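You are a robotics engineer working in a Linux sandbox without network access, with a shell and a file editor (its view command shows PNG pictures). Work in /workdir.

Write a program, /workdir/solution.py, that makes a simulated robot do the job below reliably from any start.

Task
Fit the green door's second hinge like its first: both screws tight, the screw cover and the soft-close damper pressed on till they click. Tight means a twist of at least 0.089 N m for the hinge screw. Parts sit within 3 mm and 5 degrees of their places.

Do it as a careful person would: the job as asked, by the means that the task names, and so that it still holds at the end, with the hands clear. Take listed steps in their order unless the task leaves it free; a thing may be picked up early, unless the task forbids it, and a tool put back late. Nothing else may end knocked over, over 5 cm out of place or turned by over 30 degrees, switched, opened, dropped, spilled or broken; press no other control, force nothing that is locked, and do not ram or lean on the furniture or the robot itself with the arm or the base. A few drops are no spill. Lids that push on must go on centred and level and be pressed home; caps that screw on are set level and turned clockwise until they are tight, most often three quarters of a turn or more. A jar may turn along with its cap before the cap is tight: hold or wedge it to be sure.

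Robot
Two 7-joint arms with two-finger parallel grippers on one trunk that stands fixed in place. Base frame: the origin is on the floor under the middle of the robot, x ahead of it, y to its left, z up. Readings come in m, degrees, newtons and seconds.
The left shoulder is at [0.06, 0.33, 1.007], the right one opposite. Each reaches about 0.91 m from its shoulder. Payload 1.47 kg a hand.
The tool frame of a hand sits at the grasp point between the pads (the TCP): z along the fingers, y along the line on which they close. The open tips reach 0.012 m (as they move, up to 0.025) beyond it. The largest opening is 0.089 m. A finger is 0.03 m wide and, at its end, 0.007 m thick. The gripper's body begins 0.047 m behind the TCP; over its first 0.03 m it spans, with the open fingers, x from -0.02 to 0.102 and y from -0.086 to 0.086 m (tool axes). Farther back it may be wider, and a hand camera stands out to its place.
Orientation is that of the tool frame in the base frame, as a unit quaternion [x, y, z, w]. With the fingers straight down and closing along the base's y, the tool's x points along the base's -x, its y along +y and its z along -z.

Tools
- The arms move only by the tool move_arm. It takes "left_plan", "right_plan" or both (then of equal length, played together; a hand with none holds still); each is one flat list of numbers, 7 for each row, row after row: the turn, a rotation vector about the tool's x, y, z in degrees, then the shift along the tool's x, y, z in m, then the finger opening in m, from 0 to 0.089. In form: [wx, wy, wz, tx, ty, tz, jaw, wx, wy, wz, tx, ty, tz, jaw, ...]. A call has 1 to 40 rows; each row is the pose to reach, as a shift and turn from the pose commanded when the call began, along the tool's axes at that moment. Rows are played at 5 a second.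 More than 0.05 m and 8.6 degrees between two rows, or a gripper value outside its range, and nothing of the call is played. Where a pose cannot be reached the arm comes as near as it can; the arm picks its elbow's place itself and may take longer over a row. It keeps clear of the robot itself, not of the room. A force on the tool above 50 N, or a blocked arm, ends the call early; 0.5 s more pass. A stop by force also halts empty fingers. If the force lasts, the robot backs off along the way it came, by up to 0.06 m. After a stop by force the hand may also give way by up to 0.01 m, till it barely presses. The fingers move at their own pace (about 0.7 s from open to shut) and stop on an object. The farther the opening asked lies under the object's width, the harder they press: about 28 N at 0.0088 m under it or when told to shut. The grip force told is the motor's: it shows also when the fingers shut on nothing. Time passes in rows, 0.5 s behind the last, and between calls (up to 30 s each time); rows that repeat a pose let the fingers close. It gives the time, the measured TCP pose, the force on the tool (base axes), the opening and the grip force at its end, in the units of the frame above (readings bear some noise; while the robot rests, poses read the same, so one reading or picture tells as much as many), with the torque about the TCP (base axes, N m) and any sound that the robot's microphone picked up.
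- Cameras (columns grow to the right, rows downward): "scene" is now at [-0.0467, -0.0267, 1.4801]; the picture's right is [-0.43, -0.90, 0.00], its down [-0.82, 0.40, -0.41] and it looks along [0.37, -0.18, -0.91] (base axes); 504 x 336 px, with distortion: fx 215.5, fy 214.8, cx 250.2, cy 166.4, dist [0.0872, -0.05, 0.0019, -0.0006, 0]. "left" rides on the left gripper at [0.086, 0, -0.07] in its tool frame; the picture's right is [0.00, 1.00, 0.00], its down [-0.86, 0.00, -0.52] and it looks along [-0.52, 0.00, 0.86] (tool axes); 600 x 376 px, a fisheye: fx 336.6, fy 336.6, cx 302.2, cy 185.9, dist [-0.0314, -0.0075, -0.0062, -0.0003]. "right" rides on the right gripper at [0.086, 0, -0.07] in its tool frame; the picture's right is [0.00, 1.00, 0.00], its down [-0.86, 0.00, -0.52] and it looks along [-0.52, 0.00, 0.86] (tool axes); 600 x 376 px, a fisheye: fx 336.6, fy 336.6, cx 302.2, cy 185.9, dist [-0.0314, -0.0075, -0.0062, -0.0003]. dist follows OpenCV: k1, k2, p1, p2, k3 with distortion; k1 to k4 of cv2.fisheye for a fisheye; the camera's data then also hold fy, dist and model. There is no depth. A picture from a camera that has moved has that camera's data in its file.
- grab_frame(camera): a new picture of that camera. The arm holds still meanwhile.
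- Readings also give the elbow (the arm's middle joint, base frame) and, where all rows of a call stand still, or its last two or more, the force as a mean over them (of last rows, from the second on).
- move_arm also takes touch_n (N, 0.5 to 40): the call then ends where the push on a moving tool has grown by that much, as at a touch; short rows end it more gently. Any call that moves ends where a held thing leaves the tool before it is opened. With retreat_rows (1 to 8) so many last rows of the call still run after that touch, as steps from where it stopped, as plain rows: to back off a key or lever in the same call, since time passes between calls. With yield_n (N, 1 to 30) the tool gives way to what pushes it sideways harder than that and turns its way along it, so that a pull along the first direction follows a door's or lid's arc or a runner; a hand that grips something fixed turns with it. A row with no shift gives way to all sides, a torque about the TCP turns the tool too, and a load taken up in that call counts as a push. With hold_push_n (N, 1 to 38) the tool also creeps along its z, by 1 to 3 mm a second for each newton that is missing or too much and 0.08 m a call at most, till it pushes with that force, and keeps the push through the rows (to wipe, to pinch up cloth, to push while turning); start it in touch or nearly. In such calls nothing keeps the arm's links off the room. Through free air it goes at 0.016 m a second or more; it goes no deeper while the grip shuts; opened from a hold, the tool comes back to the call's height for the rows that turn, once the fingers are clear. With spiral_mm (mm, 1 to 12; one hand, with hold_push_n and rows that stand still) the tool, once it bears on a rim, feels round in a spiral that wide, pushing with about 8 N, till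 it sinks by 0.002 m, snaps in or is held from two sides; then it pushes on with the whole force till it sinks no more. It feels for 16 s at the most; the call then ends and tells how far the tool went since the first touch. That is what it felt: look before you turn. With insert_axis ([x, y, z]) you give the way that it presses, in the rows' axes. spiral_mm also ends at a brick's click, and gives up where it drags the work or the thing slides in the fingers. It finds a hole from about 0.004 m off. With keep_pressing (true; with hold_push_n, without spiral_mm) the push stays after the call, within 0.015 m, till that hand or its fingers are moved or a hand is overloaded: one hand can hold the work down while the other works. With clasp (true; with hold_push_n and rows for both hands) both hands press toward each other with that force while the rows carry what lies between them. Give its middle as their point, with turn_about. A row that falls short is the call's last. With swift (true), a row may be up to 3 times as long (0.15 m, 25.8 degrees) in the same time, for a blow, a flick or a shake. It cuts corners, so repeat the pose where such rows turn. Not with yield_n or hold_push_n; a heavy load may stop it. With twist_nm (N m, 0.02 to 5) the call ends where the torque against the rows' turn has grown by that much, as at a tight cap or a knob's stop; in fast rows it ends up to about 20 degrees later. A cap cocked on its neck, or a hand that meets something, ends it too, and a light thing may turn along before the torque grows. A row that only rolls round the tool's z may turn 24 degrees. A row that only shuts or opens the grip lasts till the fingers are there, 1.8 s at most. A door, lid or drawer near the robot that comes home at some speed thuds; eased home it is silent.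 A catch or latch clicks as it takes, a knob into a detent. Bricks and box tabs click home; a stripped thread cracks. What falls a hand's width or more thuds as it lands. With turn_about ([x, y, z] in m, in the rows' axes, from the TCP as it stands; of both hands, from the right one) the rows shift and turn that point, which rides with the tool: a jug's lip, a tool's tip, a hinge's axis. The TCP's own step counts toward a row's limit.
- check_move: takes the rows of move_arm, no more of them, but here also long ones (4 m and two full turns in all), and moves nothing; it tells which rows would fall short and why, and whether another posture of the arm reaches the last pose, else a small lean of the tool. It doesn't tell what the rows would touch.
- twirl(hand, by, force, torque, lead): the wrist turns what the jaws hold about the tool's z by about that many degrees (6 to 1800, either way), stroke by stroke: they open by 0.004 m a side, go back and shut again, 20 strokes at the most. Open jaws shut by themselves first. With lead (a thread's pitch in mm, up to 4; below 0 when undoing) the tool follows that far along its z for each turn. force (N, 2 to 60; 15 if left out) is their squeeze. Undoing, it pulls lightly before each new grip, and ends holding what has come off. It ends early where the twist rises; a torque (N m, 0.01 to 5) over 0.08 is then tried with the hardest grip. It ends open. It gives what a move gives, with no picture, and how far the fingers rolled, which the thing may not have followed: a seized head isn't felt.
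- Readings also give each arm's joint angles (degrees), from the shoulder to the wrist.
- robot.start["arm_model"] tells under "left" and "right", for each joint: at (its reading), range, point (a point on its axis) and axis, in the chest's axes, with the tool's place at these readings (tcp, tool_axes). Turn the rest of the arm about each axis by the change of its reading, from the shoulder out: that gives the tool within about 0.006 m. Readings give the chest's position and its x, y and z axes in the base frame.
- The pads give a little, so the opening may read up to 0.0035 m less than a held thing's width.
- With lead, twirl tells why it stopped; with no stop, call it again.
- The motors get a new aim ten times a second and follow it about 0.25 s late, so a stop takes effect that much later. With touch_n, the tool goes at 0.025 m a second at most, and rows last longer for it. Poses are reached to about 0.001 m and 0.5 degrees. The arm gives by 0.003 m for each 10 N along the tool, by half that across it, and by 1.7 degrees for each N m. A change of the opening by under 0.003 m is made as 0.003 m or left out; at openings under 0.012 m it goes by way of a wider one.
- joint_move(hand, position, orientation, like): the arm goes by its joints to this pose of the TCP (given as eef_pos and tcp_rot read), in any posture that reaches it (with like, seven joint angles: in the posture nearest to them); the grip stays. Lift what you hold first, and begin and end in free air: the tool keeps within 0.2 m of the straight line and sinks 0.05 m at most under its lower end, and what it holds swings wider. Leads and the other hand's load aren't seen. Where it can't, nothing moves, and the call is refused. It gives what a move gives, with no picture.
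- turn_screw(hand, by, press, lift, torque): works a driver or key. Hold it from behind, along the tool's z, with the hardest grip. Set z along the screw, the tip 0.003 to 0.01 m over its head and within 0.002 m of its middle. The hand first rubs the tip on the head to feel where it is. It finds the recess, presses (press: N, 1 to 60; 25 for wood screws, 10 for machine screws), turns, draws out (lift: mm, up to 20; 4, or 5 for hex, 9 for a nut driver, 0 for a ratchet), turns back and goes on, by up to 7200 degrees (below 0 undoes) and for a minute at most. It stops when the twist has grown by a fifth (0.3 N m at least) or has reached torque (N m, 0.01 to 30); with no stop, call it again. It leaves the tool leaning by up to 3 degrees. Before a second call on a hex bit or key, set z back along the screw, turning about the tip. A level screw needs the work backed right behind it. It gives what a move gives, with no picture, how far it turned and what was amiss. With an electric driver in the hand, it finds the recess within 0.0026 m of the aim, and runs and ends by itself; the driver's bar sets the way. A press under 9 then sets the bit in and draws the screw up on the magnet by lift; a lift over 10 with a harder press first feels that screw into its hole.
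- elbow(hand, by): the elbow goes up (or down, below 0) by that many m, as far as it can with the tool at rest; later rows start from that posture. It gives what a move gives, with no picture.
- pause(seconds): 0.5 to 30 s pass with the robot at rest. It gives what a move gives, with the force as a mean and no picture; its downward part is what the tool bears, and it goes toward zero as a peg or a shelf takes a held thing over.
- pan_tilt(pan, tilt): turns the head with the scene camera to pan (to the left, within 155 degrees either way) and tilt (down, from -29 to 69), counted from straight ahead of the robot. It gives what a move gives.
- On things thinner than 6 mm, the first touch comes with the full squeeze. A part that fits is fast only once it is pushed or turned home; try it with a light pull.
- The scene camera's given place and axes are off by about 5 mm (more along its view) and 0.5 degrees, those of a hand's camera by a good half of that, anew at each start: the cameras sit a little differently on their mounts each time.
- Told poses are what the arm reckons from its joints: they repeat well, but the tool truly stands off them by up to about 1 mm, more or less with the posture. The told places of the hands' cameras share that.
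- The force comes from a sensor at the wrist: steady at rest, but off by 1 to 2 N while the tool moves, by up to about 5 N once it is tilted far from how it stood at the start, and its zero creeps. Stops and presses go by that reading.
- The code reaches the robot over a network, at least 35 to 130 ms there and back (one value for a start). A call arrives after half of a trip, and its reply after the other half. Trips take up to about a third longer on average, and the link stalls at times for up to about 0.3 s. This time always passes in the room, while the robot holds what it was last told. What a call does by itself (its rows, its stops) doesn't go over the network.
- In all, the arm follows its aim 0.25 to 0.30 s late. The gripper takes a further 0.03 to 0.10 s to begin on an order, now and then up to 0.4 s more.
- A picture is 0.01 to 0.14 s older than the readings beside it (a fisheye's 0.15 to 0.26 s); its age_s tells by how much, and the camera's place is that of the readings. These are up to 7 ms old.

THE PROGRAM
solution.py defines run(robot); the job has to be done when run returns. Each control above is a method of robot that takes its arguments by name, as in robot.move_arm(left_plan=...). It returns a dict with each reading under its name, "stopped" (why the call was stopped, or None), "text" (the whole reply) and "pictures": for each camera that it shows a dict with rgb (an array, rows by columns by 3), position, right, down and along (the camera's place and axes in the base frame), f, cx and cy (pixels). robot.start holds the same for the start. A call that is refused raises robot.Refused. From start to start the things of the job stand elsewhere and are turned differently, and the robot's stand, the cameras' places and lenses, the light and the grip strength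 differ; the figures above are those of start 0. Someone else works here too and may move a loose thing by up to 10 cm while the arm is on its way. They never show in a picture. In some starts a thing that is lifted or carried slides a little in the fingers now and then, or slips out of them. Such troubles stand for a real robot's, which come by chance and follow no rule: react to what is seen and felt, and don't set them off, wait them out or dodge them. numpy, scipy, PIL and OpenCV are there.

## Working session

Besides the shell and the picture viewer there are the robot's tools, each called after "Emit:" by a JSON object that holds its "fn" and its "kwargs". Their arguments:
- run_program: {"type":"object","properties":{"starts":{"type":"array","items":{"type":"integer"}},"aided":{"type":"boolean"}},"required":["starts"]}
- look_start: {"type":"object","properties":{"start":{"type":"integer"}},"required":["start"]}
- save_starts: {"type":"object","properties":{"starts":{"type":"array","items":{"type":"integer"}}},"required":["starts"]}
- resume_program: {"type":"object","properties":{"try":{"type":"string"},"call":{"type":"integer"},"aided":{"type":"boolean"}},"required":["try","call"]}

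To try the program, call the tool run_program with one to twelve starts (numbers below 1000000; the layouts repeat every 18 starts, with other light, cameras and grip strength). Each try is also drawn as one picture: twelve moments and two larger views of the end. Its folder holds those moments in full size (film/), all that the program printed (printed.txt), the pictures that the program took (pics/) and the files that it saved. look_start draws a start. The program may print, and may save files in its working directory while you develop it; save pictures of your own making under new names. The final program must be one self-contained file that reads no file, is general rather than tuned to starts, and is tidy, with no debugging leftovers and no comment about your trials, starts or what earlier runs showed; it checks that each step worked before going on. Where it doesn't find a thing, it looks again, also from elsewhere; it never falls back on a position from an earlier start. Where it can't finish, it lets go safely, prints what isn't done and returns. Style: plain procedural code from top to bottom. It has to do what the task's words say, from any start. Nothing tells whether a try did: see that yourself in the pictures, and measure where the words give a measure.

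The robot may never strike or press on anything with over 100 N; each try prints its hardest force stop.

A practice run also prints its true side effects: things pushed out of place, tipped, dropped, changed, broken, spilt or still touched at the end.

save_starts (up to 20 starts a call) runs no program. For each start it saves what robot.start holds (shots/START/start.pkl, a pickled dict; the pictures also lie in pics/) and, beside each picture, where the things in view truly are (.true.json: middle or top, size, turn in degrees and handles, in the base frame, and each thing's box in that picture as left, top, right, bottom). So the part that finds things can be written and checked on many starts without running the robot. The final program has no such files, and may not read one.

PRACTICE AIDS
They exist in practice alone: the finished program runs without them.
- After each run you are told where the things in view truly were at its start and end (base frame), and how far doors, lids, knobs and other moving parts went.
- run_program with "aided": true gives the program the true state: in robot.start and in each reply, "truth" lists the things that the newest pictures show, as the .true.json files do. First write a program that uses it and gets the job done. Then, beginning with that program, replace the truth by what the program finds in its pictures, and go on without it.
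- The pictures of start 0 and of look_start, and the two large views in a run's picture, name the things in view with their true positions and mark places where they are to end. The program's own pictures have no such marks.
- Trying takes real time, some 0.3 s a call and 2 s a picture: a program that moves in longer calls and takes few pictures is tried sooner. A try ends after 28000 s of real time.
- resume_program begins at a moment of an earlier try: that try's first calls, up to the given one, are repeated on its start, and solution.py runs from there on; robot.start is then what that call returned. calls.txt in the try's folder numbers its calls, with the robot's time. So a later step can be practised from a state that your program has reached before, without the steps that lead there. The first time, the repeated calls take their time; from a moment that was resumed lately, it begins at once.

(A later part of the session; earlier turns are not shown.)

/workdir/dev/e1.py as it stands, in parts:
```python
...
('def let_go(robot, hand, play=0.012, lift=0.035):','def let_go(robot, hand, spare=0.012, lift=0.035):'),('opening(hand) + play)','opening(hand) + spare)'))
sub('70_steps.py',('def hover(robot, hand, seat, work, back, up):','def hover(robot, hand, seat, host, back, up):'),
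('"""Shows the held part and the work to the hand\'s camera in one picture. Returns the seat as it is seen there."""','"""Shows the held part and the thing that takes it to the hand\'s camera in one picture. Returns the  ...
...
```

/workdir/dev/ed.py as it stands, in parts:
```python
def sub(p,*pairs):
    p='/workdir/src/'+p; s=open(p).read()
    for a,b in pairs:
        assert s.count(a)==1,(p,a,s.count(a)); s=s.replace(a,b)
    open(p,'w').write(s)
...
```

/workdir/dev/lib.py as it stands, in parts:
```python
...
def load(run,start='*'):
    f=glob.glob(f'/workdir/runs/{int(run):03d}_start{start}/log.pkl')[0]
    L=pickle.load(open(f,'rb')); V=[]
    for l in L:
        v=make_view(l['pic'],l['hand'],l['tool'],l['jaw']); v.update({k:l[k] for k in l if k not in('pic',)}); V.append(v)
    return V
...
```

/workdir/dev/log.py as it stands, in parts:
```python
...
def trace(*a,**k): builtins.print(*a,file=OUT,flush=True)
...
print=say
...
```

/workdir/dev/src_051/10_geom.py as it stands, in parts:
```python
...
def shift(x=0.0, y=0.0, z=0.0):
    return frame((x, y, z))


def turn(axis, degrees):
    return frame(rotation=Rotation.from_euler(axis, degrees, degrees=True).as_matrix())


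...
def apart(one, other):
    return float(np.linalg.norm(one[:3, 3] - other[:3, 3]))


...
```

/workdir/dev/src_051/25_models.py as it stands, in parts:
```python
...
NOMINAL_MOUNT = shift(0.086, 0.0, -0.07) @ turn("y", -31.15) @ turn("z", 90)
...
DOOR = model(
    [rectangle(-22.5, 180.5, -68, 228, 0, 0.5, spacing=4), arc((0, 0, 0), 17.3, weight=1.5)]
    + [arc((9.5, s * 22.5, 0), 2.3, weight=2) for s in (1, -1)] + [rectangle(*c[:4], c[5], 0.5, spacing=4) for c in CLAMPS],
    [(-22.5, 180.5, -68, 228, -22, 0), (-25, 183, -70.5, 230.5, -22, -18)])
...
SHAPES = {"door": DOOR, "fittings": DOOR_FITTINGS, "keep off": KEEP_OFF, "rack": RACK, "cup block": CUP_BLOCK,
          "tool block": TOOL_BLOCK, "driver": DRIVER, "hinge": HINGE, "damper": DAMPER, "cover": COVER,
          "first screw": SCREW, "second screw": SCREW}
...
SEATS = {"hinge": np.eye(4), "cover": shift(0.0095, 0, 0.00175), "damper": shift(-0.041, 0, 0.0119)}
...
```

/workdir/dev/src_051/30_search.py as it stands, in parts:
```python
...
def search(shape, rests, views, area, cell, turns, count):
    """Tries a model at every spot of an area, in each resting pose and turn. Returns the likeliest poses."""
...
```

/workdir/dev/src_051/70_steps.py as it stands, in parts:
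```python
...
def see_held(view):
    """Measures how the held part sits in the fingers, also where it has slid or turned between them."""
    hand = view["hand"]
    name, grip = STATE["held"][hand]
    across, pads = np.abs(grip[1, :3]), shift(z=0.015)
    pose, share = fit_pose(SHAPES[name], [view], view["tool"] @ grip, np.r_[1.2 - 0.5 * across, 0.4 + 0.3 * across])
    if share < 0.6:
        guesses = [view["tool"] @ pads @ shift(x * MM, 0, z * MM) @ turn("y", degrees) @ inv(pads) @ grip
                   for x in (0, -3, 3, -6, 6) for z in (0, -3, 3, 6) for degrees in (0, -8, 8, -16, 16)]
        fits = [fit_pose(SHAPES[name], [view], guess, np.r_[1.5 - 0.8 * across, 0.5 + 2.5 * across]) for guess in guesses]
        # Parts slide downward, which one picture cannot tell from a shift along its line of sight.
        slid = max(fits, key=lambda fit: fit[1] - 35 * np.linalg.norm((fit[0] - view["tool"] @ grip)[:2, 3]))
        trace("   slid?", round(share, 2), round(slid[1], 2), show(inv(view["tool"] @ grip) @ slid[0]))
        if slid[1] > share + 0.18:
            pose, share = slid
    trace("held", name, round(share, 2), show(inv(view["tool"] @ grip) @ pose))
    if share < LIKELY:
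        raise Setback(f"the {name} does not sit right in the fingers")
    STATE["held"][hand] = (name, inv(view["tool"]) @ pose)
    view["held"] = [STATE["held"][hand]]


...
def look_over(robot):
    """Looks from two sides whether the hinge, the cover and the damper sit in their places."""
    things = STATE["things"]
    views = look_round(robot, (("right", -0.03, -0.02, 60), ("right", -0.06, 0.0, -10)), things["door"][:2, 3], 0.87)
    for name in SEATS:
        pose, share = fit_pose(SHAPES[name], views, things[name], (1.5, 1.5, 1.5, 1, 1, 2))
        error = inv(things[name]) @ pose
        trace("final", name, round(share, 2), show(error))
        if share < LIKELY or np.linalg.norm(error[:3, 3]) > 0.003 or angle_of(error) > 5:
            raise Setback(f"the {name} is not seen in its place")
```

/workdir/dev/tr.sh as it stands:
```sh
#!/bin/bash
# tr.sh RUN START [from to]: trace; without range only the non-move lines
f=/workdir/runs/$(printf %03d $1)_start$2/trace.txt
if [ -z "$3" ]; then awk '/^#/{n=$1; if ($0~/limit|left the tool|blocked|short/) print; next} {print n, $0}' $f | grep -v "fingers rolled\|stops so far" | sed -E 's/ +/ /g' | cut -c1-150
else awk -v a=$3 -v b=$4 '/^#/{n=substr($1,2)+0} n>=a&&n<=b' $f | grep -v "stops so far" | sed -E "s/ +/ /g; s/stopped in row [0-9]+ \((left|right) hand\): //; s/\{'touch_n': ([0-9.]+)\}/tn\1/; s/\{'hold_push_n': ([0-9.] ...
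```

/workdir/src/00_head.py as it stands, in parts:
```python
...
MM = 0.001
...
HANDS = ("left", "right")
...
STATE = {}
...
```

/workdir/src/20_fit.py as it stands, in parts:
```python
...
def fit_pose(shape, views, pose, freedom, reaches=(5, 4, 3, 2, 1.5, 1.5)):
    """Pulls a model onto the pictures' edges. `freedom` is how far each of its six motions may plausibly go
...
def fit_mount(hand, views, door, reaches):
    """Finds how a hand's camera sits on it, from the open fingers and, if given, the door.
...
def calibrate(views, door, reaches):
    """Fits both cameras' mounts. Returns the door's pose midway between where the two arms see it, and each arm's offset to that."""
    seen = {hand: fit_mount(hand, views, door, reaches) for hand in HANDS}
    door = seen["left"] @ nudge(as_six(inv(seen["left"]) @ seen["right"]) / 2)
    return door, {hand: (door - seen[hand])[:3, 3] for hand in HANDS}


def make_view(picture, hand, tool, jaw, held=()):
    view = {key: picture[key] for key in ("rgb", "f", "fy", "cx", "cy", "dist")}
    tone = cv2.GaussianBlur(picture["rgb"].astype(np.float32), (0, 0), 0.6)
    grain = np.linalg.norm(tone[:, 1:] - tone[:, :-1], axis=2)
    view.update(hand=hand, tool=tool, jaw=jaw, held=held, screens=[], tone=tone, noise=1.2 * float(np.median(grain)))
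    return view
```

```bash
cd /workdir && for s in 46 50; do dev/tr.sh 51 $s | grep -v " way \|found" | awk '/step 2/,/step 3/' | sed -E 's/([0-9]\.[0-9]{2})[0-9]+(e-[0-9]+)?/\1/g' | head -42; done
```

```text
#75 == step 2 seat the hinge at call 75
#80 hinge seen 0.46 [ 412.03 -235.27 754. 20.98 10.03 4.5 ]
#83 hinge seen 0.59 [ 412.33 -235.12 754.36 21.07 5.63 3.59]
#89 slid? 0.54 0.57 [-0.69 -0.26 -1.83 -0.39 1.44 -0.23]
#89 held hinge 0.54 [ 0.23 -0.03 0.16 -0.2 0.27 -0.13]
#89 fixed door 0.81 [ 0.24 -0.06 0.04 0.22 0. -0. ]
#92 peck 0 0 2.2 [ 0.34 -0.07 2.63 0.06 -0.37 0.27]
#96 peck -0.7 8.57 9.6 [ 0.13 0.05 9.41 0.02 0.21 -0.19]
#100 peck 0.35 -0.60 6.8 [ 0.05 -0.16 6.86 0.3 -0.02 0.36]
#104 peck 0.35 0.60 2.9 [ 0.15 0.28 2.95 -0.2 -0.02 -0.06]
#107 slid? 0.5 0.53 [-0.77 0.01 -1.68 -0.01 1. -0.1 ]
#107 held hinge 0.5 [-0.13 -0.11 -0.3 -0.25 0.19 -0.06]
#107 fixed door 0.79 [ 0.36 0.19 0. 0.27 0. -0. ]
#110 peck 0 0 11.2 [ 0.22 -0.11 11.23 0.08 -0.06 -0.05]
#114 peck -0.35 -0.60 2.4 [ 0.09 -0.54 2.57 0.09 -0.18 0.07]
#118 peck 0.7 0.0 12.0 [ 0.5 -0.11 11.79 -0.36 0.17 0.1 ]
#122 peck -0.34 0.60 9.7 [ 0.17 0.11 9.61 -0.16 0.06 -0.26]
#125 slid? 0.51 0.51 [-0.1 -0.04 -0.28 -0.07 0.19 -0.01]
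#125 held hinge 0.51 [-0.02 -0.08 -0.11 -0.11 0.08 -0.03]
#125 fixed door 0.78 [ 0.32 0.11 -0.01 0.22 0. -0. ]
#128 peck 8.57 1.4 12.0 [ 0.05 0.97 11.93 0.14 0.02 0.03]
#132 peck -2.57 -1.4 1.9 [-0.11 -0.45 2.33 0.03 -0.45 0.04]
#135 fixed hinge 0.57 [-0.27 0.06 -0. 0.7 -0.56 -0. ]
#135 == step 3 start the first screw at call 135
#133 == step 2 seat the hinge at call 133
#137 hinge seen 0.77 [ 291.1 -24.83 755.18 -114.04 -17.95 -0.44]
#139 hinge seen 0.62 [ 291.03 -24.33 755.34 -114.02 -18.5 -0.76]
#144 t286 l p[311.3 13.4 827.7] f-111 tilt8.9 F[-0.4 0. 0.4] T[ 0.01 -0.06 0.01] jaw0.0 g19 q[ 54 -1 -4 145 15 33 -74] e[ 9 29 130] stopped in row 4 (
#144 seat the hinge: the hinge has slipped in the left hand
#164 == step 2 seat the hinge at call 164
#168 hinge seen 0.76 [ 297.24 -9.77 755.37 -113.53 -18.57 -0.87]
#170 hinge seen 0.61 [ 296.91 -9.32 755.26 -113.9 -18.58 0.04]
#176 slid? 0.58 0.7 [-0.39 0.06 -3.2 -0.05 3.27 -0.04]
#176 held hinge 0.58 [ 1.31 -0.05 -0.71 -0.11 0.29 -0.13]
#176 fixed door 0.81 [-0.6 0.21 0.21 -0.03 -0. -0. ]
#178 peck 0 0 13.5 [ 0.12 0.2 13.56 -0.21 -0.09 0.08]
#181 peck -0.7 8.57 13.7 [-0.88 -0.28 13.76 0.24 -0.09 0.12]
#184 peck 0.35 -0.60 13.1 [ 1.44 -0.33 12.93 -0.08 0.25 -0.14]
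#188 peck 0.35 0.60 11.8 [ 2.19 -0.05 11.93 0.03 -0.2 -0.13]
#191 held hinge 0.6 [-0.07 -0.04 -0.05 0. 0.32 -0.03]
#191 fixed door 0.78 [-0.46 -0.07 0.36 -0.02 0. -0. ]
#194 peck 0 0 12.0 [ 0.99 0.28 12.31 0.35 -0.46 -0.02]
#197 peck -0.35 -0.60 13.6 [-0.87 -0.1 13.23 -0.33 0.57 -0.08]
#201 peck 0.7 0.0 12.0 [ 1.57 -0.18 12.15 0.12 -0.23 -0.04]
#204 peck -0.34 0.60 13.3 [-0.84 0.34 13.45 0.01 -0.23 -0.05]
#207 held hinge 0.66 [-0.18 0.03 -0.07 0.06 0.68 -0.01]
#207 fixed door 0.82 [-0.38 -0.04 0.23 -0.13 0. -0. ]
#209 peck 8.57 1.4 13.1 [ 0.15 1.91 13.12 0.15 -0.01 0.29]
#213 peck -2.57 -1.4 12.5 [ 1.02 -1.08 12.59 -0.05 -0.13 -0.19]
#216 peck -1.21 -0.70 13.1 [-1.48 -1.09 13.19 -0.05 -0.13 -0.19]
#220 peck 1.21 0.69 2.8 [ 1.29 0.54 2.74 -0.06 0.1 0.04]
#224 peck 1.21 -0.70 12.0 [ 1.23 -0.32 11.87 0.04 0.22 0.16]
#228 peck -1.21 0.69 13.0 [-0.96 -0.01 13.24 -0.07 -0.36 0.16]
#229 seat the hinge: the hinge does not go in
#254 == step 2 seat the hinge at call 254
#259 hinge seen 0.68 [349.38 13.79 755.45 0.1 -19.3 0.27]
#261 hinge seen 0.6 [349.28 13.68 755.19 0.1 -18.24 0.08]
#267 held hinge 0.61 [-0.06 -0.08 -1.03 -0.21 -0.38 -0.24]
#267 fixed door 0.78 [ 0.2 -0.9 0.02 -0.09 -0. -0. ]
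#269 peck 0 0 0.4 [-0.1 0.48 0.41 -0.17 0.04 0.21]
#272 fixed hinge 0.54 [-0.35 0.64 0.11 0.16 0.27 -0. ]
#272 == step 3 start the first screw at call 272
```

```bash
cd /workdir && python3 - <<'E'
import glob,re
for f in sorted(glob.glob('runs/04[56]_start*/trace.txt')+glob.glob('runs/051_start*/trace.txt')):
    L=open(f).read().splitlines()
    for i,l in enumerate(L):
        if 'slid?' in l:
            w=l.split(); a,b=float(w[1]),float(w[2])
            if b-a>0.07:
                nxt=[re.sub(r'(\.\d)\d+(e-\d+)?',r'\1',' '.join(x.split()[:4]))for x in L[i+2:i+60] if x.startswith(('peck','flange','first touch','rests','offered','tip'))][:2]
                print(f[5:16],L[i+1].split()[1],a,b,re.sub(r' +',' ',l[l.index('['):]),nxt)
E
```

```text
045_start22 first 0.38 0.66 [ 3.74 -0.07 -1.53 -0. 0.55 -0. ] ['offered 0.3 [ 0.0', 'flange 0.0']
045_start22 second 0.35 0.64 [2.53 0. 0.48 0.01 0.66 0. ] ['offered 0.3 [ 0.', 'flange 0.0']
045_start22 second 0.46 0.6 [-3.55 -0.31 -4.38 -0.11 -7.25 0.02] ['flange 0.0', 'peck 0 0 3.1']
045_start23 first 0.43 0.68 [ 0.42 -0.08 0.75 0.02 1.38 0. ] ['offered 0.4 [-0.0 -1.2', 'flange 0.0']
045_start23 first 0.53 0.75 [-2.95 -0.26 0.14 -0.04 -0.72 0. ] ['flange 0.0', 'peck 0 0 3.3']
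045_start24 second 0.42 0.65 [2.56 0.04 0.35 0.01 0.69 0. ] ['offered 0.4 [-0.0 -0.0']
045_start28 first 0.33 0.67 [-0.9 -0.08 2.48 0. -0.36 -0. ] ['offered 0.5 [ 0.0', 'flange 0.0']
045_start28 second 0.39 0.64 [-0.82 -0.05 2.5 -0.01 -0.11 -0. ] ['offered 0.5 [ 0.0', 'flange -0.0']
045_start31 first 0.45 0.69 [-1.06 -0.24 2.3 0.02 0.46 0. ] ['offered 0.5 [ 0.0', 'flange 0.0']
045_start31 first 0.4 0.71 [-2.37 0.02 -3.46 0.04 -0.43 -0. ] ['flange 0.0', 'peck 0 0 3.0']
045_start31 first 0.45 0.64 [-0.82 -0.25 2.66 0.01 0.41 0. ] ['offered 0.3 [-0.0 -1.1', 'flange 0.0']
045_start31 first 0.33 0.69 [ 0.55 -0.03 -3.58 -0. -0.32 -0. ] ['flange 0.0', 'peck 0 0 0.6']
045_start32 first 0.31 0.59 [-0.54 0.43 2.87 -0.01 0.43 0. ] ['offered 0.4 [ 0.0']
045_start32 second 0.32 0.64 [-0.8 0.41 2.61 -0.01 0.35 0. ] ['offered 0.4 [-0. -1.2', 'flange 0.0']
045_start32 second 0.43 0.73 [-2.23 0.12 -3.72 -0. -0.38 0. ] ['flange 0.0', 'peck 0 0 2.8']
045_start34 second 0.45 0.64 [-0.94 -0.09 2.38 -0.01 -0.17 0. ] ['offered 0.5 [ 0.0', 'flange -0.0']
045_start34 damper 0.47 0.54 [-6.39 0.23 -4.53 0.03 5.92 -0.05] ['rests 0.0']
046_start11 hinge 0.2 0.69 [-2.28 0.07 -6.64 -0.2 5.22 -0.05] ['peck 0 0 6.5', 'peck -0.7 8.5 8.3']
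046_start11 first 0.42 0.7 [-0.79 -0.07 2.42 0. -0.48 0. ] ['offered 0.4 [ 1.3']
046_start11 second 0.41 0.74 [-0.7 -0.06 2.45 0. -0.71 -0. ] ['offered 0.5 [ 1.4', 'flange 1.1']
046_start11 driver 0.58 0.8 [ 0.51 -0.06 -8.22 -0.04 -0.29 -0.02] ['tip 0.0 the twist', 'tip 0.0 the twist']
046_start18 first 0.44 0.54 [ 0.63 -0.07 0.41 0. -7.78 -0. ] ['offered 0.4 [-0.0 -0.0', 'flange 0.0']
046_start18 second 0.37 0.55 [ 3.63 -0.1 -1.77 0. 0.57 0. ] ['offered 0.4 [-3.1 -0.5']
046_start18 damper 0.26 0.52 [ 0.34 -0.02 -3.54 -0.04 -1.03 0.07] ['first touch 0.0', 'rests 0.0']
046_start22 first 0.42 0.7 [-0.69 -0.26 2.86 -0. 0.39 -0. ] ['offered 0.5 [ 1.2', 'flange -0.0']
046_start31 first 0.44 0.66 [ 0.5 -0.21 0.73 0.01 0.12 0. ] ['offered 0.4 [-0.2 -0.3', 'flange 0.0']
046_start32 hinge 0.54 0.66 [-1.54 0.01 -0.26 0.01 0.67 -0.07] ['peck 0 0 11.4', 'peck -0.7 8.5 13.0']
046_start32 hinge 0.56 0.65 [-1.68 -0.04 -1.46 -0.08 0.56 -0.09] ['peck 0 0 12.4', 'peck -0.3 -0.6 12.9']
046_start35 cover 0.59 0.68 [ 0.46 -0. -0.25 -0.14 -1.83 0.13] ['rests 0.0', 'rests 0.0']
046_start36 first 0.41 0.71 [-0.88 0.01 2.47 -0.01 0.16 0. ] ['offered 0.4 [ 1.2', 'flange -7.0']
046_start36 second 0.4 0.67 [ 1.02 -0.05 1.04 0.01 -6.89 -0. ] ['offered 0.4 [-0.8 -0.6', 'flange -0.0']
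046_start37 second 0.37 0.61 [-0.85 -0.09 2.49 0.01 0.09 0. ] ['offered 0.5 [ 1.1', 'flange 0.0']
046_start41 first 0.32 0.66 [ 3.98 0.05 -1.27 0. 1.13 0. ] ['offered 0.5 [-2.2 -0.0']
046_start41 first 0.33 0.66 [ 3.65 0.04 -1.66 0. 0.9 0. ] ['offered 0.5 [-2.4 -0.3', 'flange 0.0']
046_start41 second 0.34 0.67 [-0.95 0.08 2.45 -0.01 0.05 0. ] ['offered 0.5 [ 1.4', 'flange 0.0']
046_start41 driver 0.53 0.8 [-0.35 0.01 -5.77 -0.02 0.03 0.01] ['tip 0.0 the twist', 'peck 0 0 0.6']
051_start50 hinge 0.58 0.7 [-0.39 0.06 -3.2 -0.05 3.27 -0.04] ['peck 0 0 13.5', 'peck -0.7 8.5 13.7']
051_start50 second 0.55 0.69 [-2.39 -0.06 -0.72 -0.05 -0.97 0. ] []
051_start50 second 0.47 0.65 [-2.21 0.23 -0.2 0.01 -0.2 0. ] ['offered 0.5 [ 1.3']
051_start50 driver 0.6 0.77 [-0.33 -0.01 -5.21 -0. -0.22 -0.03] ['tip 0.0 the twist', 'tip 0.0 the twist']
051_start51 first 0.31 0.62 [0.86 0.08 0.79 0. 0.54 0. ] ['offered 0.4 [ 0.1', 'flange 0.0']
051_start51 damper 0.48 0.57 [ 0.18 -0.01 -0.99 0.02 -2.63 0.04] ['first touch 0.0', 'rests 0.0']
051_start53 driver 0.54 0.72 [ 1.19 -0.03 -9.68 -0.06 -0.49 -0. ] ['peck 0 0 1.1', 'rests 0.0']
051_start59 first 0.33 0.52 [ 2.22 -0.12 0.01 0.01 0.44 0. ] ['offered 0.6 [-0.3 0.2', 'flange 0.0']
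051_start70 first 0.43 0.7 [-0.97 -0.19 2.55 0.01 0.2 0. ] ['offered 0.5 [ 1.0', 'flange -7.8']
051_start70 second 0.44 0.66 [-0.93 -0.3 2.73 0.02 0.19 0. ] ['offered 0.5 [ 1.4', 'flange -0.0']
051_start70 driver 0.55 0.78 [ 1.1 0.09 -9.53 0.11 -0.38 0. ] ['tip 0.0 the twist', 'tip 0.0 the twist']
```

```bash
cd /workdir/dev && cat > e63.py <<'E'
from ed import *
sub('70_steps.py',('''    if share < 0.6:
        guesses = [view["tool"] @ pads @ shift(x * MM, 0, z * MM) @ turn("y", degrees) @ inv(pads) @ grip
                   for x in (0, -3, 3, -6, 6) for z in (0, -3, 3, 6) for degrees in (0, -8, 8, -16, 16)]
''','''    # A small part has few edges, so a slide of it is believed only where that fits far better.
    margin = 0.08 if name in ("hinge", "driver") else 0.18
    if share + margin < 0.78:
        slides = [(0,), range(-6, 33, 3), (0,)] if name == "driver" else [(0, -3, 3, -6, 6), (0, -3, 3, 6), (0, -8, 8, -16, 16)]
        guesses = [view["tool"] @ pads @ shift(x * MM, 0, z * MM) @ turn("y", degrees) @ inv(pads) @ grip
                   for x, z, degrees in itertools.product(*slides)]
'''),
("slid[1] > share + 0.18","slid[1] > share + margin"),
('''    for name in SEATS:
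        pose, share = fit_pose(SHAPES[name], views, things[name], (1.5, 1.5, 1.5, 1, 1, 2))
        error = inv(things[name]) @ pose
''','''    drift = fit_pose(DOOR, views, things["door"], (1.5, 1.5, 1.0, 0.05, 0.05, 0.3))[0] @ inv(things["door"])
    for name in SEATS:
        pose, share = fit_pose(SHAPES[name], views, drift @ things[name], (1.5, 1.5, 1.5, 1, 1, 2))
        error = inv(drift @ things[name]) @ pose
'''))
E
python3 e63.py; cat > h15.py <<'E'
from lib import *
import re,multiprocessing as mp
def one(d):
    run,s=re.search(r'(\d+)_start(\d+)',d).groups(); L=pickle.load(open(d+'/log.pkl','rb')); out=[]
    STATE['mount']=dict.fromkeys(HANDS,NOMINAL_MOUNT); STATE['things']={}
    V=[make_view(l['pic'],l['hand'],l['tool'],l['jaw']) for l in L[:12]]
    for h in HANDS: fit_mount(h,V[:5],None,(20,14,10,7,4,2))
    door=calibrate(V[:5],L[-1]['state']['things']['door'],(10,7,5,3,2,1.5))[0]; door,o=calibrate(V[:5]+V[8:],door,(8,6,4,3,2,1.5,1.5)); m=dict(STATE['mount'])
    msgs=[]; globals()['trace']=lambda *a:None
    import lib; lib.trace=lambda *a: msgs.append(a)
    for l in L:
        st=l['state']; h=l['hand']
        if h in st['held'] and st['held'][h][0] in('hinge','driver'):
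            STATE.update(things=dict(st['things']),held=dict(st['held']),mount=m); v=make_view(l['pic'],h,l['tool'],l['jaw'],[st['held'][h]]); msgs.clear()
            try: see_held(v)
            except Setback: pass
            sl=[a for a in msgs if 'slid' in a[0]]; hd=msgs[-1]
            out.append('%s%s%.2f%s'%(hd[1][0],'(%.2f,%.2f)'%sl[0][1:3] if sl else '',hd[2],hd[3][[0,2,4]].round(1).tolist() if np.abs(hd[3][:3]).max()>1.2 else ''))
    STATE.update(things=dict(L[-1]['state']['things']),mount=m); things=STATE['things']; views=[make_view(l['pic'],l['hand'],l['tool'],l['jaw']) for l in L[-2:]]
    drift = fit_pose(DOOR, views, things["door"], (1.5, 1.5, 1.0, 0.05, 0.05, 0.3))[0] @ inv(things["door"])
    for name in SEATS:
        pose, share = fit_pose(SHAPES[name], views, drift @ things[name], (1.5, 1.5, 1.5, 1, 1, 2)); out.append('F%.2f/%.1f'%(share,1000*apart(drift@things[name],pose)))
    return s+' '+' '.join(out)
with mp.Pool(2) as P:
    for r in P.map(one,sorted(glob.glob('/workdir/runs/051_start*'))+['/workdir/runs/046_start32','/workdir/runs/046_start11']): print(r)
E
time OMP_NUM_THREADS=1 OPENBLAS_NUM_THREADS=1 python3 h15.py
```

```text
46 h(0.55,0.57)0.55 h(0.50,0.53)0.50 h(0.50,0.50)0.50 d0.73 d0.72 d0.74[0.6, -2.6, -0.1] F0.52/0.7 F0.60/0.2 F0.50/0.8
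50 h(0.58,0.71)0.71[-0.4, -2.5, 3.5] h(0.60,0.70)0.70[-1.3, -1.2, 2.7] h(0.66,0.67)0.66 h(0.61,0.62)0.61 d(0.60,0.77)0.77[-0.3, -5.3, -0.2] d0.74[-0.1, -1.6, -0.2] d0.80 d0.81 F0.50/1.3 F0.56/1.4 F0.55/1.0
51 h(0.65,0.66)0.65 d0.82 d0.82 d0.84 F0.48/0.9 F0.58/0.6 F0.55/0.6
53 h(0.65,0.64)0.65[0.6, -1.2, 0.1] d0.76[0.7, -3.3, -0.1] d0.75 d(0.54,0.78)0.78[-0.3, -11.0, -0.0] F0.56/0.4 F0.49/0.6 F0.54/0.9
55 h(0.62,0.61)0.62[1.6, -0.3, 0.2] d0.83 d0.82 d0.83 F0.52/0.9 F0.57/0.4 F0.56/0.9
56 h(0.66,0.68)0.66[0.1, -1.4, -0.1] d0.83 d0.80 d0.76[0.2, -1.4, -0.1] F0.45/0.3 F0.44/1.1 F0.58/0.6
57 h(0.60,0.60)0.60 d0.79 d0.79 d0.79 F0.40/0.5 F0.45/0.3 F0.53/0.9
59 h(0.60,0.61)0.60 d0.78 d0.78 d0.74 F0.58/0.8 F0.64/0.5 F0.59/0.5
65 h(0.65,0.67)0.65 d0.84 d0.84 d0.83 F0.52/0.8 F0.54/0.7 F0.61/0.5
67 h(0.47,0.55)0.47 h(0.50,0.56)0.50[0.5, -1.3, 0.0] h(0.51,0.57)0.51[0.4, -1.4, -0.0] h(0.59,0.62)0.59 d0.83 d0.80 d0.80 d0.82[-0.7, -1.4, 0.2] F0.45/1.3 F0.50/1.9 F0.59/1.7
70 h(0.60,0.66)0.60 d(0.59,0.83)0.83[0.3, -10.7, -0.1] d0.82 d0.80 d0.80[0.2, -1.9, -0.0] d0.81 F0.61/1.7 F0.57/1.4 F0.59/1.9
71 h(0.62,0.62)0.62 d0.73 d0.79 d0.74 F0.45/0.5 F0.54/0.3 F0.55/1.1
32 h(0.53,0.66)0.66[-1.6, -0.3, 0.7] h(0.57,0.65)0.65[-1.7, -1.5, 0.6] d0.83 d0.84 d0.83 F0.56/2.0 F0.56/2.2 F0.56/1.4
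11 h(0.20,0.70)0.70[-2.2, -6.5, 5.2] h(0.66,0.66)0.66 d(0.58,0.81)0.81[-0.0, -8.8, -0.1] d0.81 d0.81 F0.50/0.7 F0.53/1.3 F0.58/0.4
real	0m38.827s
user	1m6.288s
sys	0m0.550s
```

```bash
cd /workdir/dev && python3 - <<'E'
from ed import *
sub('70_steps.py',('''    drift = fit_pose(DOOR, views, things["door"], (1.5, 1.5, 1.0, 0.05, 0.05, 0.3))[0] @ inv(things["door"])
''',''),("views, drift @ things[name], (1.5","views, things[name], (1.5"),("inv(drift @ things[name])","inv(things[name])"))
E
cd .. && python3 dev/mk.py && python3 -m pyflakes solution.py 2>/dev/null | head; grep -n "STATE\[\"offset\"\]\|\"offset\"" src/*.py | cut -c1-160
```

```text
src/40_motion.py:13:    return frame(reading[hand + "_eef_pos"] + STATE["offset"][hand], Rotation.from_quat(reading[hand + "_tcp_rot"]).as_matrix())
src/40_motion.py:111:    note(robot.joint_move(hand=hand, position=(pose[:3, 3] - STATE["offset"][hand]).tolist(), like=[float(v) for v in like],
src/50_world.py:276:        STATE["offset"][hand] = STATE["offset"][hand] + offset
src/90_run.py:68:                  "offset": dict.fromkeys(HANDS, np.zeros(3)), "aim": {}, "heard": "", "things": {}, "held": {}, "width": {},
```

Emit:
{"fn": "run_program", "kwargs": {"starts": [67,50,72,73,74,76,78,79,80,81], "aided": true}}

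```text
start 67: the program ran to its end; ended at 1376 s after 658 calls; force stops 0; side effects: none; picture: runs/052_start67/film.png
truly, at the start (base frame, m): loose cup hinge middle [0.389, -0.151, 0.762], turned -99.0 degrees; hinge screw middle [0.296, -0.244, 0.743], turned 85.0 degrees; hinge screw middle [0.335, 0.098, 0.743], turned -130.0 degrees; hinge screw cover middle [0.355, -0.259, 0.745], turned -155.0 degrees; soft-close damper middle [0.274, 0.131, 0.751], turned -146.0 degrees; electric cross screwdriver middle [0.495, -0.189, 0.899], turned -86.0 degrees; way bar (green end pushed in: it drives in; red: o middle [0.491, -0.189, 0.848], slid to 0.005 (shut -0.005, open 0.005); electric cross screwdriver shaft middle [0.496, -0.189, 0.795], turned to 0.0 degrees (shut 0.0, open 360.0); tool block middle [0.496, -0.189, 0.775], turned -86.0 degrees; hinge leaflet middle [0.707, 0.022, 0.873], turned -92.0 degrees; handover label middle [0.433, 0.385, 0.8], turned -90.0 degrees; label feeder middle [0.474, 0.385, 0.77], turned -90.0 degrees
truly, at the end (base frame, m): loose cup hinge middle [0.388, -0.005, 0.767], turned -90.0 degrees; hinge screw cover middle [0.424, -0.005, 0.769], turned -90.0 degrees; soft-close damper middle [0.38, -0.005, 0.785], turned -90.0 degrees; handover label middle [0.433, 0.385, 0.8], turned -90.0 degrees; handover box right outer wall middle [0.357, 0.547, 0.741], turned to -0.0 degrees (shut 90.0, open 0.0); handover box right wall top middle [0.357, 0.514, 0.741], turned to -0.0 degrees (shut 90.0, open 0.0); handover box right back ear middle [0.437, 0.557, 0.741], turned to 0.0 degrees (shut 90.0, open 0.0); handover box right inner wall middle [0.357, 0.482, 0.741], turned to -0.0 degrees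 (shut 90.0, open 0.0); handover box middle [0.357, 0.66, 0.741], turned -90.0 degrees; handover box right front ear middle [0.278, 0.558, 0.741], turned to -0.0 degrees (shut 90.0, open 0.0); handover box back wall middle [0.438, 0.66, 0.741], turned to -0.0 degrees (shut 90.0, open 0.0); handover box right lid wing middle [0.518, 0.566, 0.741], turned to 0.0 degrees (shut 90.0, open 0.0); handover box front wall middle [0.276, 0.66, 0.741], turned to 0.0 degrees (shut 90.0, open 0.0); label feeder middle [0.474, 0.385, 0.77], turned -90.0 degrees; handover box lid middle [0.518, 0.66, 0.741], turned to -0.0 degrees (shut 90.0, open 0.0); handover box left back ear middle [0.437, 0.762, 0.741], turned to 0.0 degrees (shut 90.0, open 0.0)
truly, parts that move: way bar (green end pushed in: it drives in; red: o slides from -5 (shut) to 5 (open) mm: 5 at the start, 5 to 5 on the way, 5 at the end; electric cross screwdriver shaft turns from 0 (shut) to 360 (open) degrees: 0 at the start, -2880 to 0 on the way, -2877.9 at the end; handover box right outer wall turns from 90 (shut) to 0 (open) degrees: -0 at the start, -0 to -0 on the way, -0 at the end; handover box right wall top turns from 90 (shut) to 0 (open) degrees: -0 at the start, -0 to -0 on the way, -0 at the end; handover box right back ear turns from 90 (shut) to 0 (open) degrees: 0 at the start, 0 to 0 on the way, 0 at the end; handover box right inner wall turns from 90 (shut) to 0 (open) degrees: -0 at the start, -0 to -0 on the way, -0 at the end; handover box right front ear turns from 90 (shut) to 0 (open) degrees: -0 at the start, -0 to -0 on the way, -0 at the end; handover box back wall turns from 90 (shut) to 0 (open) degrees: -0 at the start, -0 to -0 on the way, -0 at the end
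lay the parts out: the first screw has slipped in the left hand
start the first screw: the first screw has slipped in the left hand
start the second screw: the second screw has slipped in the left hand
start the second screw: the second screw has slipped in the right hand
start the second screw: not to be seen: second screw
start the second screw: the second screw has slipped in the left hand
start the second screw: the second screw has slipped in the right hand
Done: the hinge is fitted.
== end at call 658 t 1375.9

start 50: the program ran to its end; ended at 863 s after 411 calls; force stops 0; side effects: none; picture: runs/052_start50/film.png
truly, at the start (base frame, m): loose cup hinge middle [0.302, 0.0, 0.752], turned 156.0 degrees; hinge screw middle [0.375, 0.023, 0.743], turned 171.0 degrees; hinge screw middle [0.376, -0.172, 0.743], turned -154.0 degrees; hinge screw cover middle [0.278, -0.231, 0.745], turned 95.0 degrees; soft-close damper middle [0.323, 0.211, 0.751], turned -163.0 degrees; electric cross screwdriver middle [0.486, -0.247, 0.899], turned -105.0 degrees; way bar (green end pushed in: it drives in; red: o middle [0.482, -0.246, 0.848], slid to 0.005 (shut -0.005, open 0.005); electric cross screwdriver shaft middle [0.487, -0.247, 0.795], turned to 0.0 degrees (shut 0.0, open 360.0); tool block middle [0.487, -0.247, 0.775], turned -105.0 degrees; handover label middle [0.433, 0.335, 0.8], turned -90.0 degrees; hinge leaflet middle [0.709, -0.015, 0.873], turned -90.0 degrees; label feeder middle [0.474, 0.335, 0.77], turned -90.0 degrees
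truly, at the end (base frame, m): loose cup hinge middle [0.388, -0.055, 0.767], turned -90.0 degrees; hinge screw cover middle [0.424, -0.055, 0.769], turned 90.0 degrees; soft-close damper middle [0.38, -0.055, 0.785], turned -90.0 degrees; handover box middle [0.357, 0.61, 0.741], turned -90.0 degrees; handover box right outer wall middle [0.357, 0.497, 0.741], turned to -0.0 degrees (shut 90.0, open 0.0); handover box right back ear middle [0.437, 0.507, 0.741], turned to 0.0 degrees (shut 90.0, open 0.0); handover box back wall middle [0.438, 0.61, 0.741], turned to -0.0 degrees (shut 90.0, open 0.0); handover box right wall top middle [0.357, 0.464, 0.741], turned to -0.0 degrees (shut 90.0, open 0.0); handover box right front ear middle [0.278, 0.508, 0.741], turned to -0.0 degrees (shut 90.0, open 0.0); handover box front wall middle [0.276, 0.61, 0.741], turned to 0.0 degrees (shut 90.0, open 0.0); handover box right inner wall middle [0.357, 0.432, 0.741], turned to -0.0 degrees (shut 90.0, open 0.0); handover label middle [0.433, 0.335, 0.8], turned -90.0 degrees; handover box right lid wing middle [0.518, 0.516, 0.741], turned to 0.0 degrees (shut 90.0, open 0.0); handover box lid middle [0.518, 0.61, 0.741], turned to -0.0 degrees (shut 90.0, open 0.0); handover box left back ear middle [0.437, 0.712, 0.741], turned to 0.0 degrees (shut 90.0, open 0.0); handover box left outer wall middle [0.357, 0.723, 0.741], turned to -0.0 degrees (shut 90.0, open 0.0)
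truly, parts that move: way bar (green end pushed in: it drives in; red: o slides from -5 (shut) to 5 (open) mm: 5 at the start, 5 to 5 on the way, 5 at the end; electric cross screwdriver shaft turns from 0 (shut) to 360 (open) degrees: 0 at the start, -2791.6 to 0 on the way, -2791.6 at the end; handover box right outer wall turns from 90 (shut) to 0 (open) degrees: -0 at the start, -0 to -0 on the way, -0 at the end; handover box back wall turns from 90 (shut) to 0 (open) degrees: -0 at the start, -0 to -0 on the way, -0 at the end; handover box right back ear turns from 90 (shut) to 0 (open) degrees: 0 at the start, 0 to 0 on the way, 0 at the end; handover box right wall top turns from 90 (shut) to 0 (open) degrees: -0 at the start, -0 to -0 on the way, -0 at the end; handover box front wall turns from 90 (shut) to 0 (open) degrees: 0 at the start, 0 to 0 on the way, 0 at the end; handover box right front ear turns from 90 (shut) to 0 (open) degrees: -0 at the start, -0 to -0 on the way, -0 at the end
lay the parts out: the second screw has slipped in the right hand
seat the hinge: the hinge has slipped in the left hand
start the second screw: the fingers did not get the second screw
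start the second screw: the second screw has slipped in the left hand
start the second screw: the fingers did not get the second screw
Done: the hinge is fitted.
== end at call 411 t 862.6

start 72: the program ran to its end; ended at 666 s after 291 calls; force stops 0; side effects: none; picture: runs/052_start72/film.png
truly, at the start (base frame, m): loose cup hinge middle [0.297, -0.238, 0.752], turned -15.0 degrees; hinge screw middle [0.351, -0.068, 0.743], turned -113.0 degrees; hinge screw middle [0.357, -0.134, 0.743], turned -34.0 degrees; hinge screw cover middle [0.274, -0.059, 0.745], turned 12.0 degrees; soft-close damper middle [0.282, 0.062, 0.751], turned 137.0 degrees; electric cross screwdriver middle [0.469, -0.235, 0.899], turned -91.0 degrees; way bar (green end pushed in: it drives in; red: o middle [0.464, -0.235, 0.848], slid to 0.005 (shut -0.005, open 0.005); hinge leaflet middle [0.709, -0.015, 0.873], turned -90.0 degrees; electric cross screwdriver shaft middle [0.47, -0.235, 0.795], turned to 0.0 degrees (shut 0.0, open 360.0); tool block middle [0.47, -0.235, 0.775], turned -91.0 degrees; handover label middle [0.433, 0.335, 0.8], turned -90.0 degrees; label feeder middle [0.474, 0.335, 0.77], turned -90.0 degrees
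truly, at the end (base frame, m): loose cup hinge middle [0.388, -0.055, 0.767], turned -91.0 degrees; hinge screw cover middle [0.424, -0.055, 0.769], turned -90.0 degrees; soft-close damper middle [0.38, -0.055, 0.785], turned -90.0 degrees; handover box middle [0.357, 0.61, 0.741], turned -90.0 degrees; handover box right outer wall middle [0.357, 0.497, 0.741], turned to -0.0 degrees (shut 90.0, open 0.0); handover box right back ear middle [0.437, 0.507, 0.741], turned to 0.0 degrees (shut 90.0, open 0.0); handover box back wall middle [0.438, 0.61, 0.741], turned to -0.0 degrees (shut 90.0, open 0.0); handover box right wall top middle [0.357, 0.464, 0.741], turned to -0.0 degrees (shut 90.0, open 0.0); handover box right front ear middle [0.278, 0.508, 0.741], turned to -0.0 degrees (shut 90.0, open 0.0); handover box front wall middle [0.276, 0.61, 0.741], turned to 0.0 degrees (shut 90.0, open 0.0); handover box right inner wall middle [0.357, 0.432, 0.741], turned to -0.0 degrees (shut 90.0, open 0.0); handover label middle [0.433, 0.335, 0.8], turned -90.0 degrees; handover box right lid wing middle [0.518, 0.516, 0.741], turned to 0.0 degrees (shut 90.0, open 0.0); handover box lid middle [0.518, 0.61, 0.741], turned to -0.0 degrees (shut 90.0, open 0.0); handover box left back ear middle [0.437, 0.712, 0.741], turned to 0.0 degrees (shut 90.0, open 0.0); handover box left outer wall middle [0.357, 0.723, 0.741], turned to -0.0 degrees (shut 90.0, open 0.0)
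truly, parts that move: way bar (green end pushed in: it drives in; red: o slides from -5 (shut) to 5 (open) mm: 5 at the start, 5 to 5 on the way, 5 at the end; electric cross screwdriver shaft turns from 0 (shut) to 360 (open) degrees: 0 at the start, -2764.3 to 0 on the way, -2762 at the end; handover box right outer wall turns from 90 (shut) to 0 (open) degrees: -0 at the start, -0 to -0 on the way, -0 at the end; handover box back wall turns from 90 (shut) to 0 (open) degrees: -0 at the start, -0 to -0 on the way, -0 at the end; handover box right back ear turns from 90 (shut) to 0 (open) degrees: 0 at the start, 0 to 0 on the way, 0 at the end; handover box right wall top turns from 90 (shut) to 0 (open) degrees: -0 at the start, -0 to -0 on the way, -0 at the end; handover box front wall turns from 90 (shut) to 0 (open) degrees: 0 at the start, 0 to 0 on the way, 0 at the end; handover box right front ear turns from 90 (shut) to 0 (open) degrees: -0 at the start, -0 to -0 on the way, -0 at the end
lay the parts out: the second screw has slipped in the left hand
Done: the hinge is fitted.
== end at call 291 t 666.1

start 73: the program ran to its end; ended at 1109 s after 519 calls; force stops 0; side effects: none; picture: runs/052_start73/film.png
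truly, at the start (base frame, m): loose cup hinge middle [0.447, -0.25, 0.761], turned 17.0 degrees; hinge screw middle [0.306, -0.186, 0.743], turned -160.0 degrees; hinge screw middle [0.363, -0.047, 0.743], turned 157.0 degrees; hinge screw cover middle [0.326, 0.012, 0.745], turned -110.0 degrees; soft-close damper middle [0.38, -0.102, 0.751], turned 79.0 degrees; electric cross screwdriver middle [0.544, -0.268, 0.899], turned -100.0 degrees; way bar (green end pushed in: it drives in; red: o middle [0.54, -0.268, 0.848], slid to 0.005 (shut -0.005, open 0.005); electric cross screwdriver shaft middle [0.545, -0.269, 0.795], turned to 0.0 degrees (shut 0.0, open 360.0); tool block middle [0.545, -0.269, 0.775], turned -100.0 degrees; handover label middle [0.483, 0.285, 0.8], turned -90.0 degrees; label feeder middle [0.524, 0.285, 0.77], turned -90.0 degrees
truly, at the end (base frame, m): loose cup hinge middle [0.438, -0.105, 0.767], turned -91.0 degrees; hinge screw middle [0.474, -0.128, 0.76], turned -85.0 degrees; hinge screw middle [0.474, -0.083, 0.76], turned 3.0 degrees; hinge screw cover middle [0.474, -0.105, 0.769], turned 90.0 degrees; soft-close damper middle [0.43, -0.105, 0.785], turned -90.0 degrees; handover box middle [0.407, 0.56, 0.741], turned -90.0 degrees; handover box front wall middle [0.326, 0.56, 0.741], turned to 0.0 degrees (shut 90.0, open 0.0); handover box back wall middle [0.488, 0.56, 0.741], turned to -0.0 degrees (shut 90.0, open 0.0); handover box right front ear middle [0.328, 0.458, 0.741], turned to -0.0 degrees (shut 90.0, open 0.0); handover box right outer wall middle [0.407, 0.447, 0.741], turned to -0.0 degrees (shut 90.0, open 0.0); handover box left front ear middle [0.328, 0.662, 0.741], turned to -0.0 degrees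 (shut 90.0, open 0.0); handover box left outer wall middle [0.407, 0.673, 0.741], turned to -0.0 degrees (shut 90.0, open 0.0); handover box right back ear middle [0.487, 0.457, 0.741], turned to 0.0 degrees (shut 90.0, open 0.0); handover box right wall top middle [0.407, 0.414, 0.741], turned to -0.0 degrees (shut 90.0, open 0.0); handover box left back ear middle [0.487, 0.662, 0.741], turned to 0.0 degrees (shut 90.0, open 0.0); handover box left wall top middle [0.407, 0.706, 0.741], turned to -0.0 degrees (shut 90.0, open 0.0)
truly, parts that move: way bar (green end pushed in: it drives in; red: o slides from -5 (shut) to 5 (open) mm: 5 at the start, 5 to 5 on the way, 5 at the end; electric cross screwdriver shaft turns from 0 (shut) to 360 (open) degrees: 0 at the start, -2883.5 to 0 on the way, -2881.2 at the end; handover box front wall turns from 90 (shut) to 0 (open) degrees: 0 at the start, 0 to 0 on the way, 0 at the end; handover box back wall turns from 90 (shut) to 0 (open) degrees: -0 at the start, -0 to -0 on the way, -0 at the end; handover box left front ear turns from 90 (shut) to 0 (open) degrees: -0 at the start, -0 to -0 on the way, -0 at the end; handover box right front ear turns from 90 (shut) to 0 (open) degrees: -0 at the start, -0 to -0 on the way, -0 at the end; handover box left outer wall turns from 90 (shut) to 0 (open) degrees: -0 at the start, -0 to -0 on the way, -0 at the end; handover box right outer wall turns from 90 (shut) to 0 (open) degrees: -0 at the start, -0 to -0 on the way, -0 at the end
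start the first screw: the first screw has slipped in the left hand
start the second screw: the second screw has slipped in the left hand
press the cover on: the cover has slipped in the right hand
Done: the hinge is fitted.
== end at call 519 t 1109.3

start 74: the program ran to its end; ended at 578 s after 278 calls; force stops 0; side effects: none; picture: runs/052_start74/film.png
truly, at the start (base frame, m): loose cup hinge middle [0.263, -0.186, 0.752], turned -2.0 degrees; hinge screw middle [0.334, 0.18, 0.744], turned 178.0 degrees; hinge screw middle [0.347, -0.109, 0.743], turned -160.0 degrees; hinge screw cover middle [0.349, -0.03, 0.745], turned 92.0 degrees; soft-close damper middle [0.27, 0.022, 0.751], turned -144.0 degrees; electric cross screwdriver middle [0.552, -0.181, 0.899], turned -91.0 degrees; handover label middle [0.433, 0.385, 0.8], turned -90.0 degrees; way bar (green end pushed in: it drives in; red: o middle [0.547, -0.181, 0.848], slid to 0.005 (shut -0.005, open 0.005); label feeder middle [0.474, 0.385, 0.77], turned -90.0 degrees; electric cross screwdriver shaft middle [0.552, -0.181, 0.795], turned to 0.0 degrees (shut 0.0, open 360.0); tool block middle [0.553, -0.181, 0.775], turned -91.0 degrees; hinge leaflet middle [0.709, 0.035, 0.873], turned -90.0 degrees; handover box right inner wall middle [0.357, 0.482, 0.741], turned to -0.0 degrees (shut 90.0, open 0.0); handover box right wall top middle [0.357, 0.514, 0.741], turned to -0.0 degrees (shut 90.0, open 0.0)
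truly, at the end (base frame, m): loose cup hinge middle [0.388, -0.005, 0.767], turned -90.0 degrees; hinge screw cover middle [0.424, -0.005, 0.769], turned -90.0 degrees; soft-close damper middle [0.38, -0.005, 0.785], turned -90.0 degrees; handover box right outer wall middle [0.357, 0.547, 0.741], turned to -0.0 degrees (shut 90.0, open 0.0); handover label middle [0.433, 0.385, 0.8], turned -90.0 degrees; handover box right wall top middle [0.357, 0.514, 0.741], turned to -0.0 degrees (shut 90.0, open 0.0); handover box right back ear middle [0.437, 0.557, 0.741], turned to 0.0 degrees (shut 90.0, open 0.0); handover box right inner wall middle [0.357, 0.482, 0.741], turned to -0.0 degrees (shut 90.0, open 0.0); handover box middle [0.357, 0.66, 0.741], turned -90.0 degrees; handover box right front ear middle [0.278, 0.558, 0.741], turned to -0.0 degrees (shut 90.0, open 0.0); handover box back wall middle [0.438, 0.66, 0.741], turned to -0.0 degrees (shut 90.0, open 0.0); handover box right lid wing middle [0.518, 0.566, 0.741], turned to 0.0 degrees (shut 90.0, open 0.0); handover box front wall middle [0.276, 0.66, 0.741], turned to 0.0 degrees (shut 90.0, open 0.0); label feeder middle [0.474, 0.385, 0.77], turned -90.0 degrees; handover box lid middle [0.518, 0.66, 0.741], turned to -0.0 degrees (shut 90.0, open 0.0); handover box left back ear middle [0.437, 0.762, 0.741], turned to 0.0 degrees (shut 90.0, open 0.0)
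truly, parts that move: way bar (green end pushed in: it drives in; red: o slides from -5 (shut) to 5 (open) mm: 5 at the start, 5 to 5 on the way, 5 at the end; electric cross screwdriver shaft turns from 0 (shut) to 360 (open) degrees: 0 at the start, -2848.1 to 0 on the way, -2848.1 at the end; handover box right inner wall turns from 90 (shut) to 0 (open) degrees: -0 at the start, -0 to -0 on the way, -0 at the end; handover box right wall top turns from 90 (shut) to 0 (open) degrees: -0 at the start, -0 to -0 on the way, -0 at the end; handover box right outer wall turns from 90 (shut) to 0 (open) degrees: -0 at the start, -0 to -0 on the way, -0 at the end; handover box right back ear turns from 90 (shut) to 0 (open) degrees: 0 at the start, 0 to 0 on the way, 0 at the end; handover box right front ear turns from 90 (shut) to 0 (open) degrees: -0 at the start, -0 to -0 on the way, -0 at the end; handover box back wall turns from 90 (shut) to 0 (open) degrees: -0 at the start, -0 to -0 on the way, -0 at the end
Done: the hinge is fitted.
== end at call 278 t 578.0

start 76: the program ran to its end; ended at 655 s after 294 calls; force stops 0; side effects: none; picture: runs/052_start76/film.png
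truly, at the start (base frame, m): loose cup hinge middle [0.289, -0.24, 0.752], turned 145.0 degrees; hinge screw middle [0.358, -0.037, 0.743], turned 112.0 degrees; hinge screw middle [0.319, -0.027, 0.744], turned -3.0 degrees; hinge screw cover middle [0.231, -0.118, 0.745], turned 104.0 degrees; soft-close damper middle [0.32, 0.157, 0.751], turned 51.0 degrees; electric cross screwdriver middle [0.485, -0.224, 0.899], turned -103.0 degrees; way bar (green end pushed in: it drives in; red: o middle [0.481, -0.223, 0.848], slid to 0.005 (shut -0.005, open 0.005); electric cross screwdriver shaft middle [0.486, -0.224, 0.795], turned to 0.0 degrees (shut 0.0, open 360.0); handover label middle [0.433, 0.335, 0.8], turned -90.0 degrees; tool block middle [0.486, -0.224, 0.775], turned -103.0 degrees; label feeder middle [0.473, 0.335, 0.77], turned -90.0 degrees; hinge leaflet middle [0.709, -0.015, 0.873], turned -90.0 degrees; handover box right inner wall middle [0.357, 0.432, 0.741], turned to -0.0 degrees (shut 90.0, open 0.0); handover box right wall top middle [0.357, 0.464, 0.741], turned to -0.0 degrees (shut 90.0, open 0.0); handover box right outer wall middle [0.357, 0.497, 0.741], turned to -0.0 degrees (shut 90.0, open 0.0); handover box right back ear middle [0.437, 0.508, 0.741], turned to 0.0 degrees (shut 90.0, open 0.0)
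truly, at the end (base frame, m): loose cup hinge middle [0.388, -0.055, 0.767], turned -92.0 degrees; hinge screw middle [0.424, -0.033, 0.76], turned -137.0 degrees; hinge screw middle [0.424, -0.077, 0.76], turned 154.0 degrees; hinge screw cover middle [0.424, -0.056, 0.77], turned 90.0 degrees; soft-close damper middle [0.38, -0.054, 0.785], turned -91.0 degrees; handover box middle [0.357, 0.61, 0.741], turned -90.0 degrees; handover box right outer wall middle [0.357, 0.497, 0.741], turned to -0.0 degrees (shut 90.0, open 0.0); handover box back wall middle [0.438, 0.61, 0.741], turned to -0.0 degrees (shut 90.0, open 0.0); handover box right back ear middle [0.437, 0.508, 0.741], turned to 0.0 degrees (shut 90.0, open 0.0); handover box right wall top middle [0.357, 0.464, 0.741], turned to -0.0 degrees (shut 90.0, open 0.0); handover box front wall middle [0.276, 0.61, 0.741], turned to 0.0 degrees (shut 90.0, open 0.0); handover box right front ear middle [0.277, 0.508, 0.741], turned to -0.0 degrees (shut 90.0, open 0.0); handover box right inner wall middle [0.357, 0.432, 0.741], turned to -0.0 degrees (shut 90.0, open 0.0); handover label middle [0.433, 0.335, 0.8], turned -90.0 degrees; handover box right lid wing middle [0.518, 0.517, 0.741], turned to 0.0 degrees (shut 90.0, open 0.0); handover box lid middle [0.517, 0.61, 0.741], turned to -0.0 degrees (shut 90.0, open 0.0)
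truly, parts that move: way bar (green end pushed in: it drives in; red: o slides from -5 (shut) to 5 (open) mm: 5 at the start, 5 to 5 on the way, 5 at the end; electric cross screwdriver shaft turns from 0 (shut) to 360 (open) degrees: 0 at the start, -2863 to 0 on the way, -2863 at the end; handover box right inner wall turns from 90 (shut) to 0 (open) degrees: -0 at the start, -0 to -0 on the way, -0 at the end; handover box right wall top turns from 90 (shut) to 0 (open) degrees: -0 at the start, -0 to -0 on the way, -0 at the end; handover box right outer wall turns from 90 (shut) to 0 (open) degrees: -0 at the start, -0 to -0 on the way, -0 at the end; handover box right back ear turns from 90 (shut) to 0 (open) degrees: 0 at the start, 0 to 0 on the way, 0 at the end; handover box back wall turns from 90 (shut) to 0 (open) degrees: -0 at the start, -0 to -0 on the way, -0 at the end; handover box front wall turns from 90 (shut) to 0 (open) degrees: 0 at the start, 0 to 0 on the way, 0 at the end
start the first screw: the first screw has slipped in the left hand
Done: the hinge is fitted.
== end at call 294 t 655.4

start 78: the program ran to its end; ended at 630 s after 300 calls; force stops 0; side effects: none; picture: runs/052_start78/film.png
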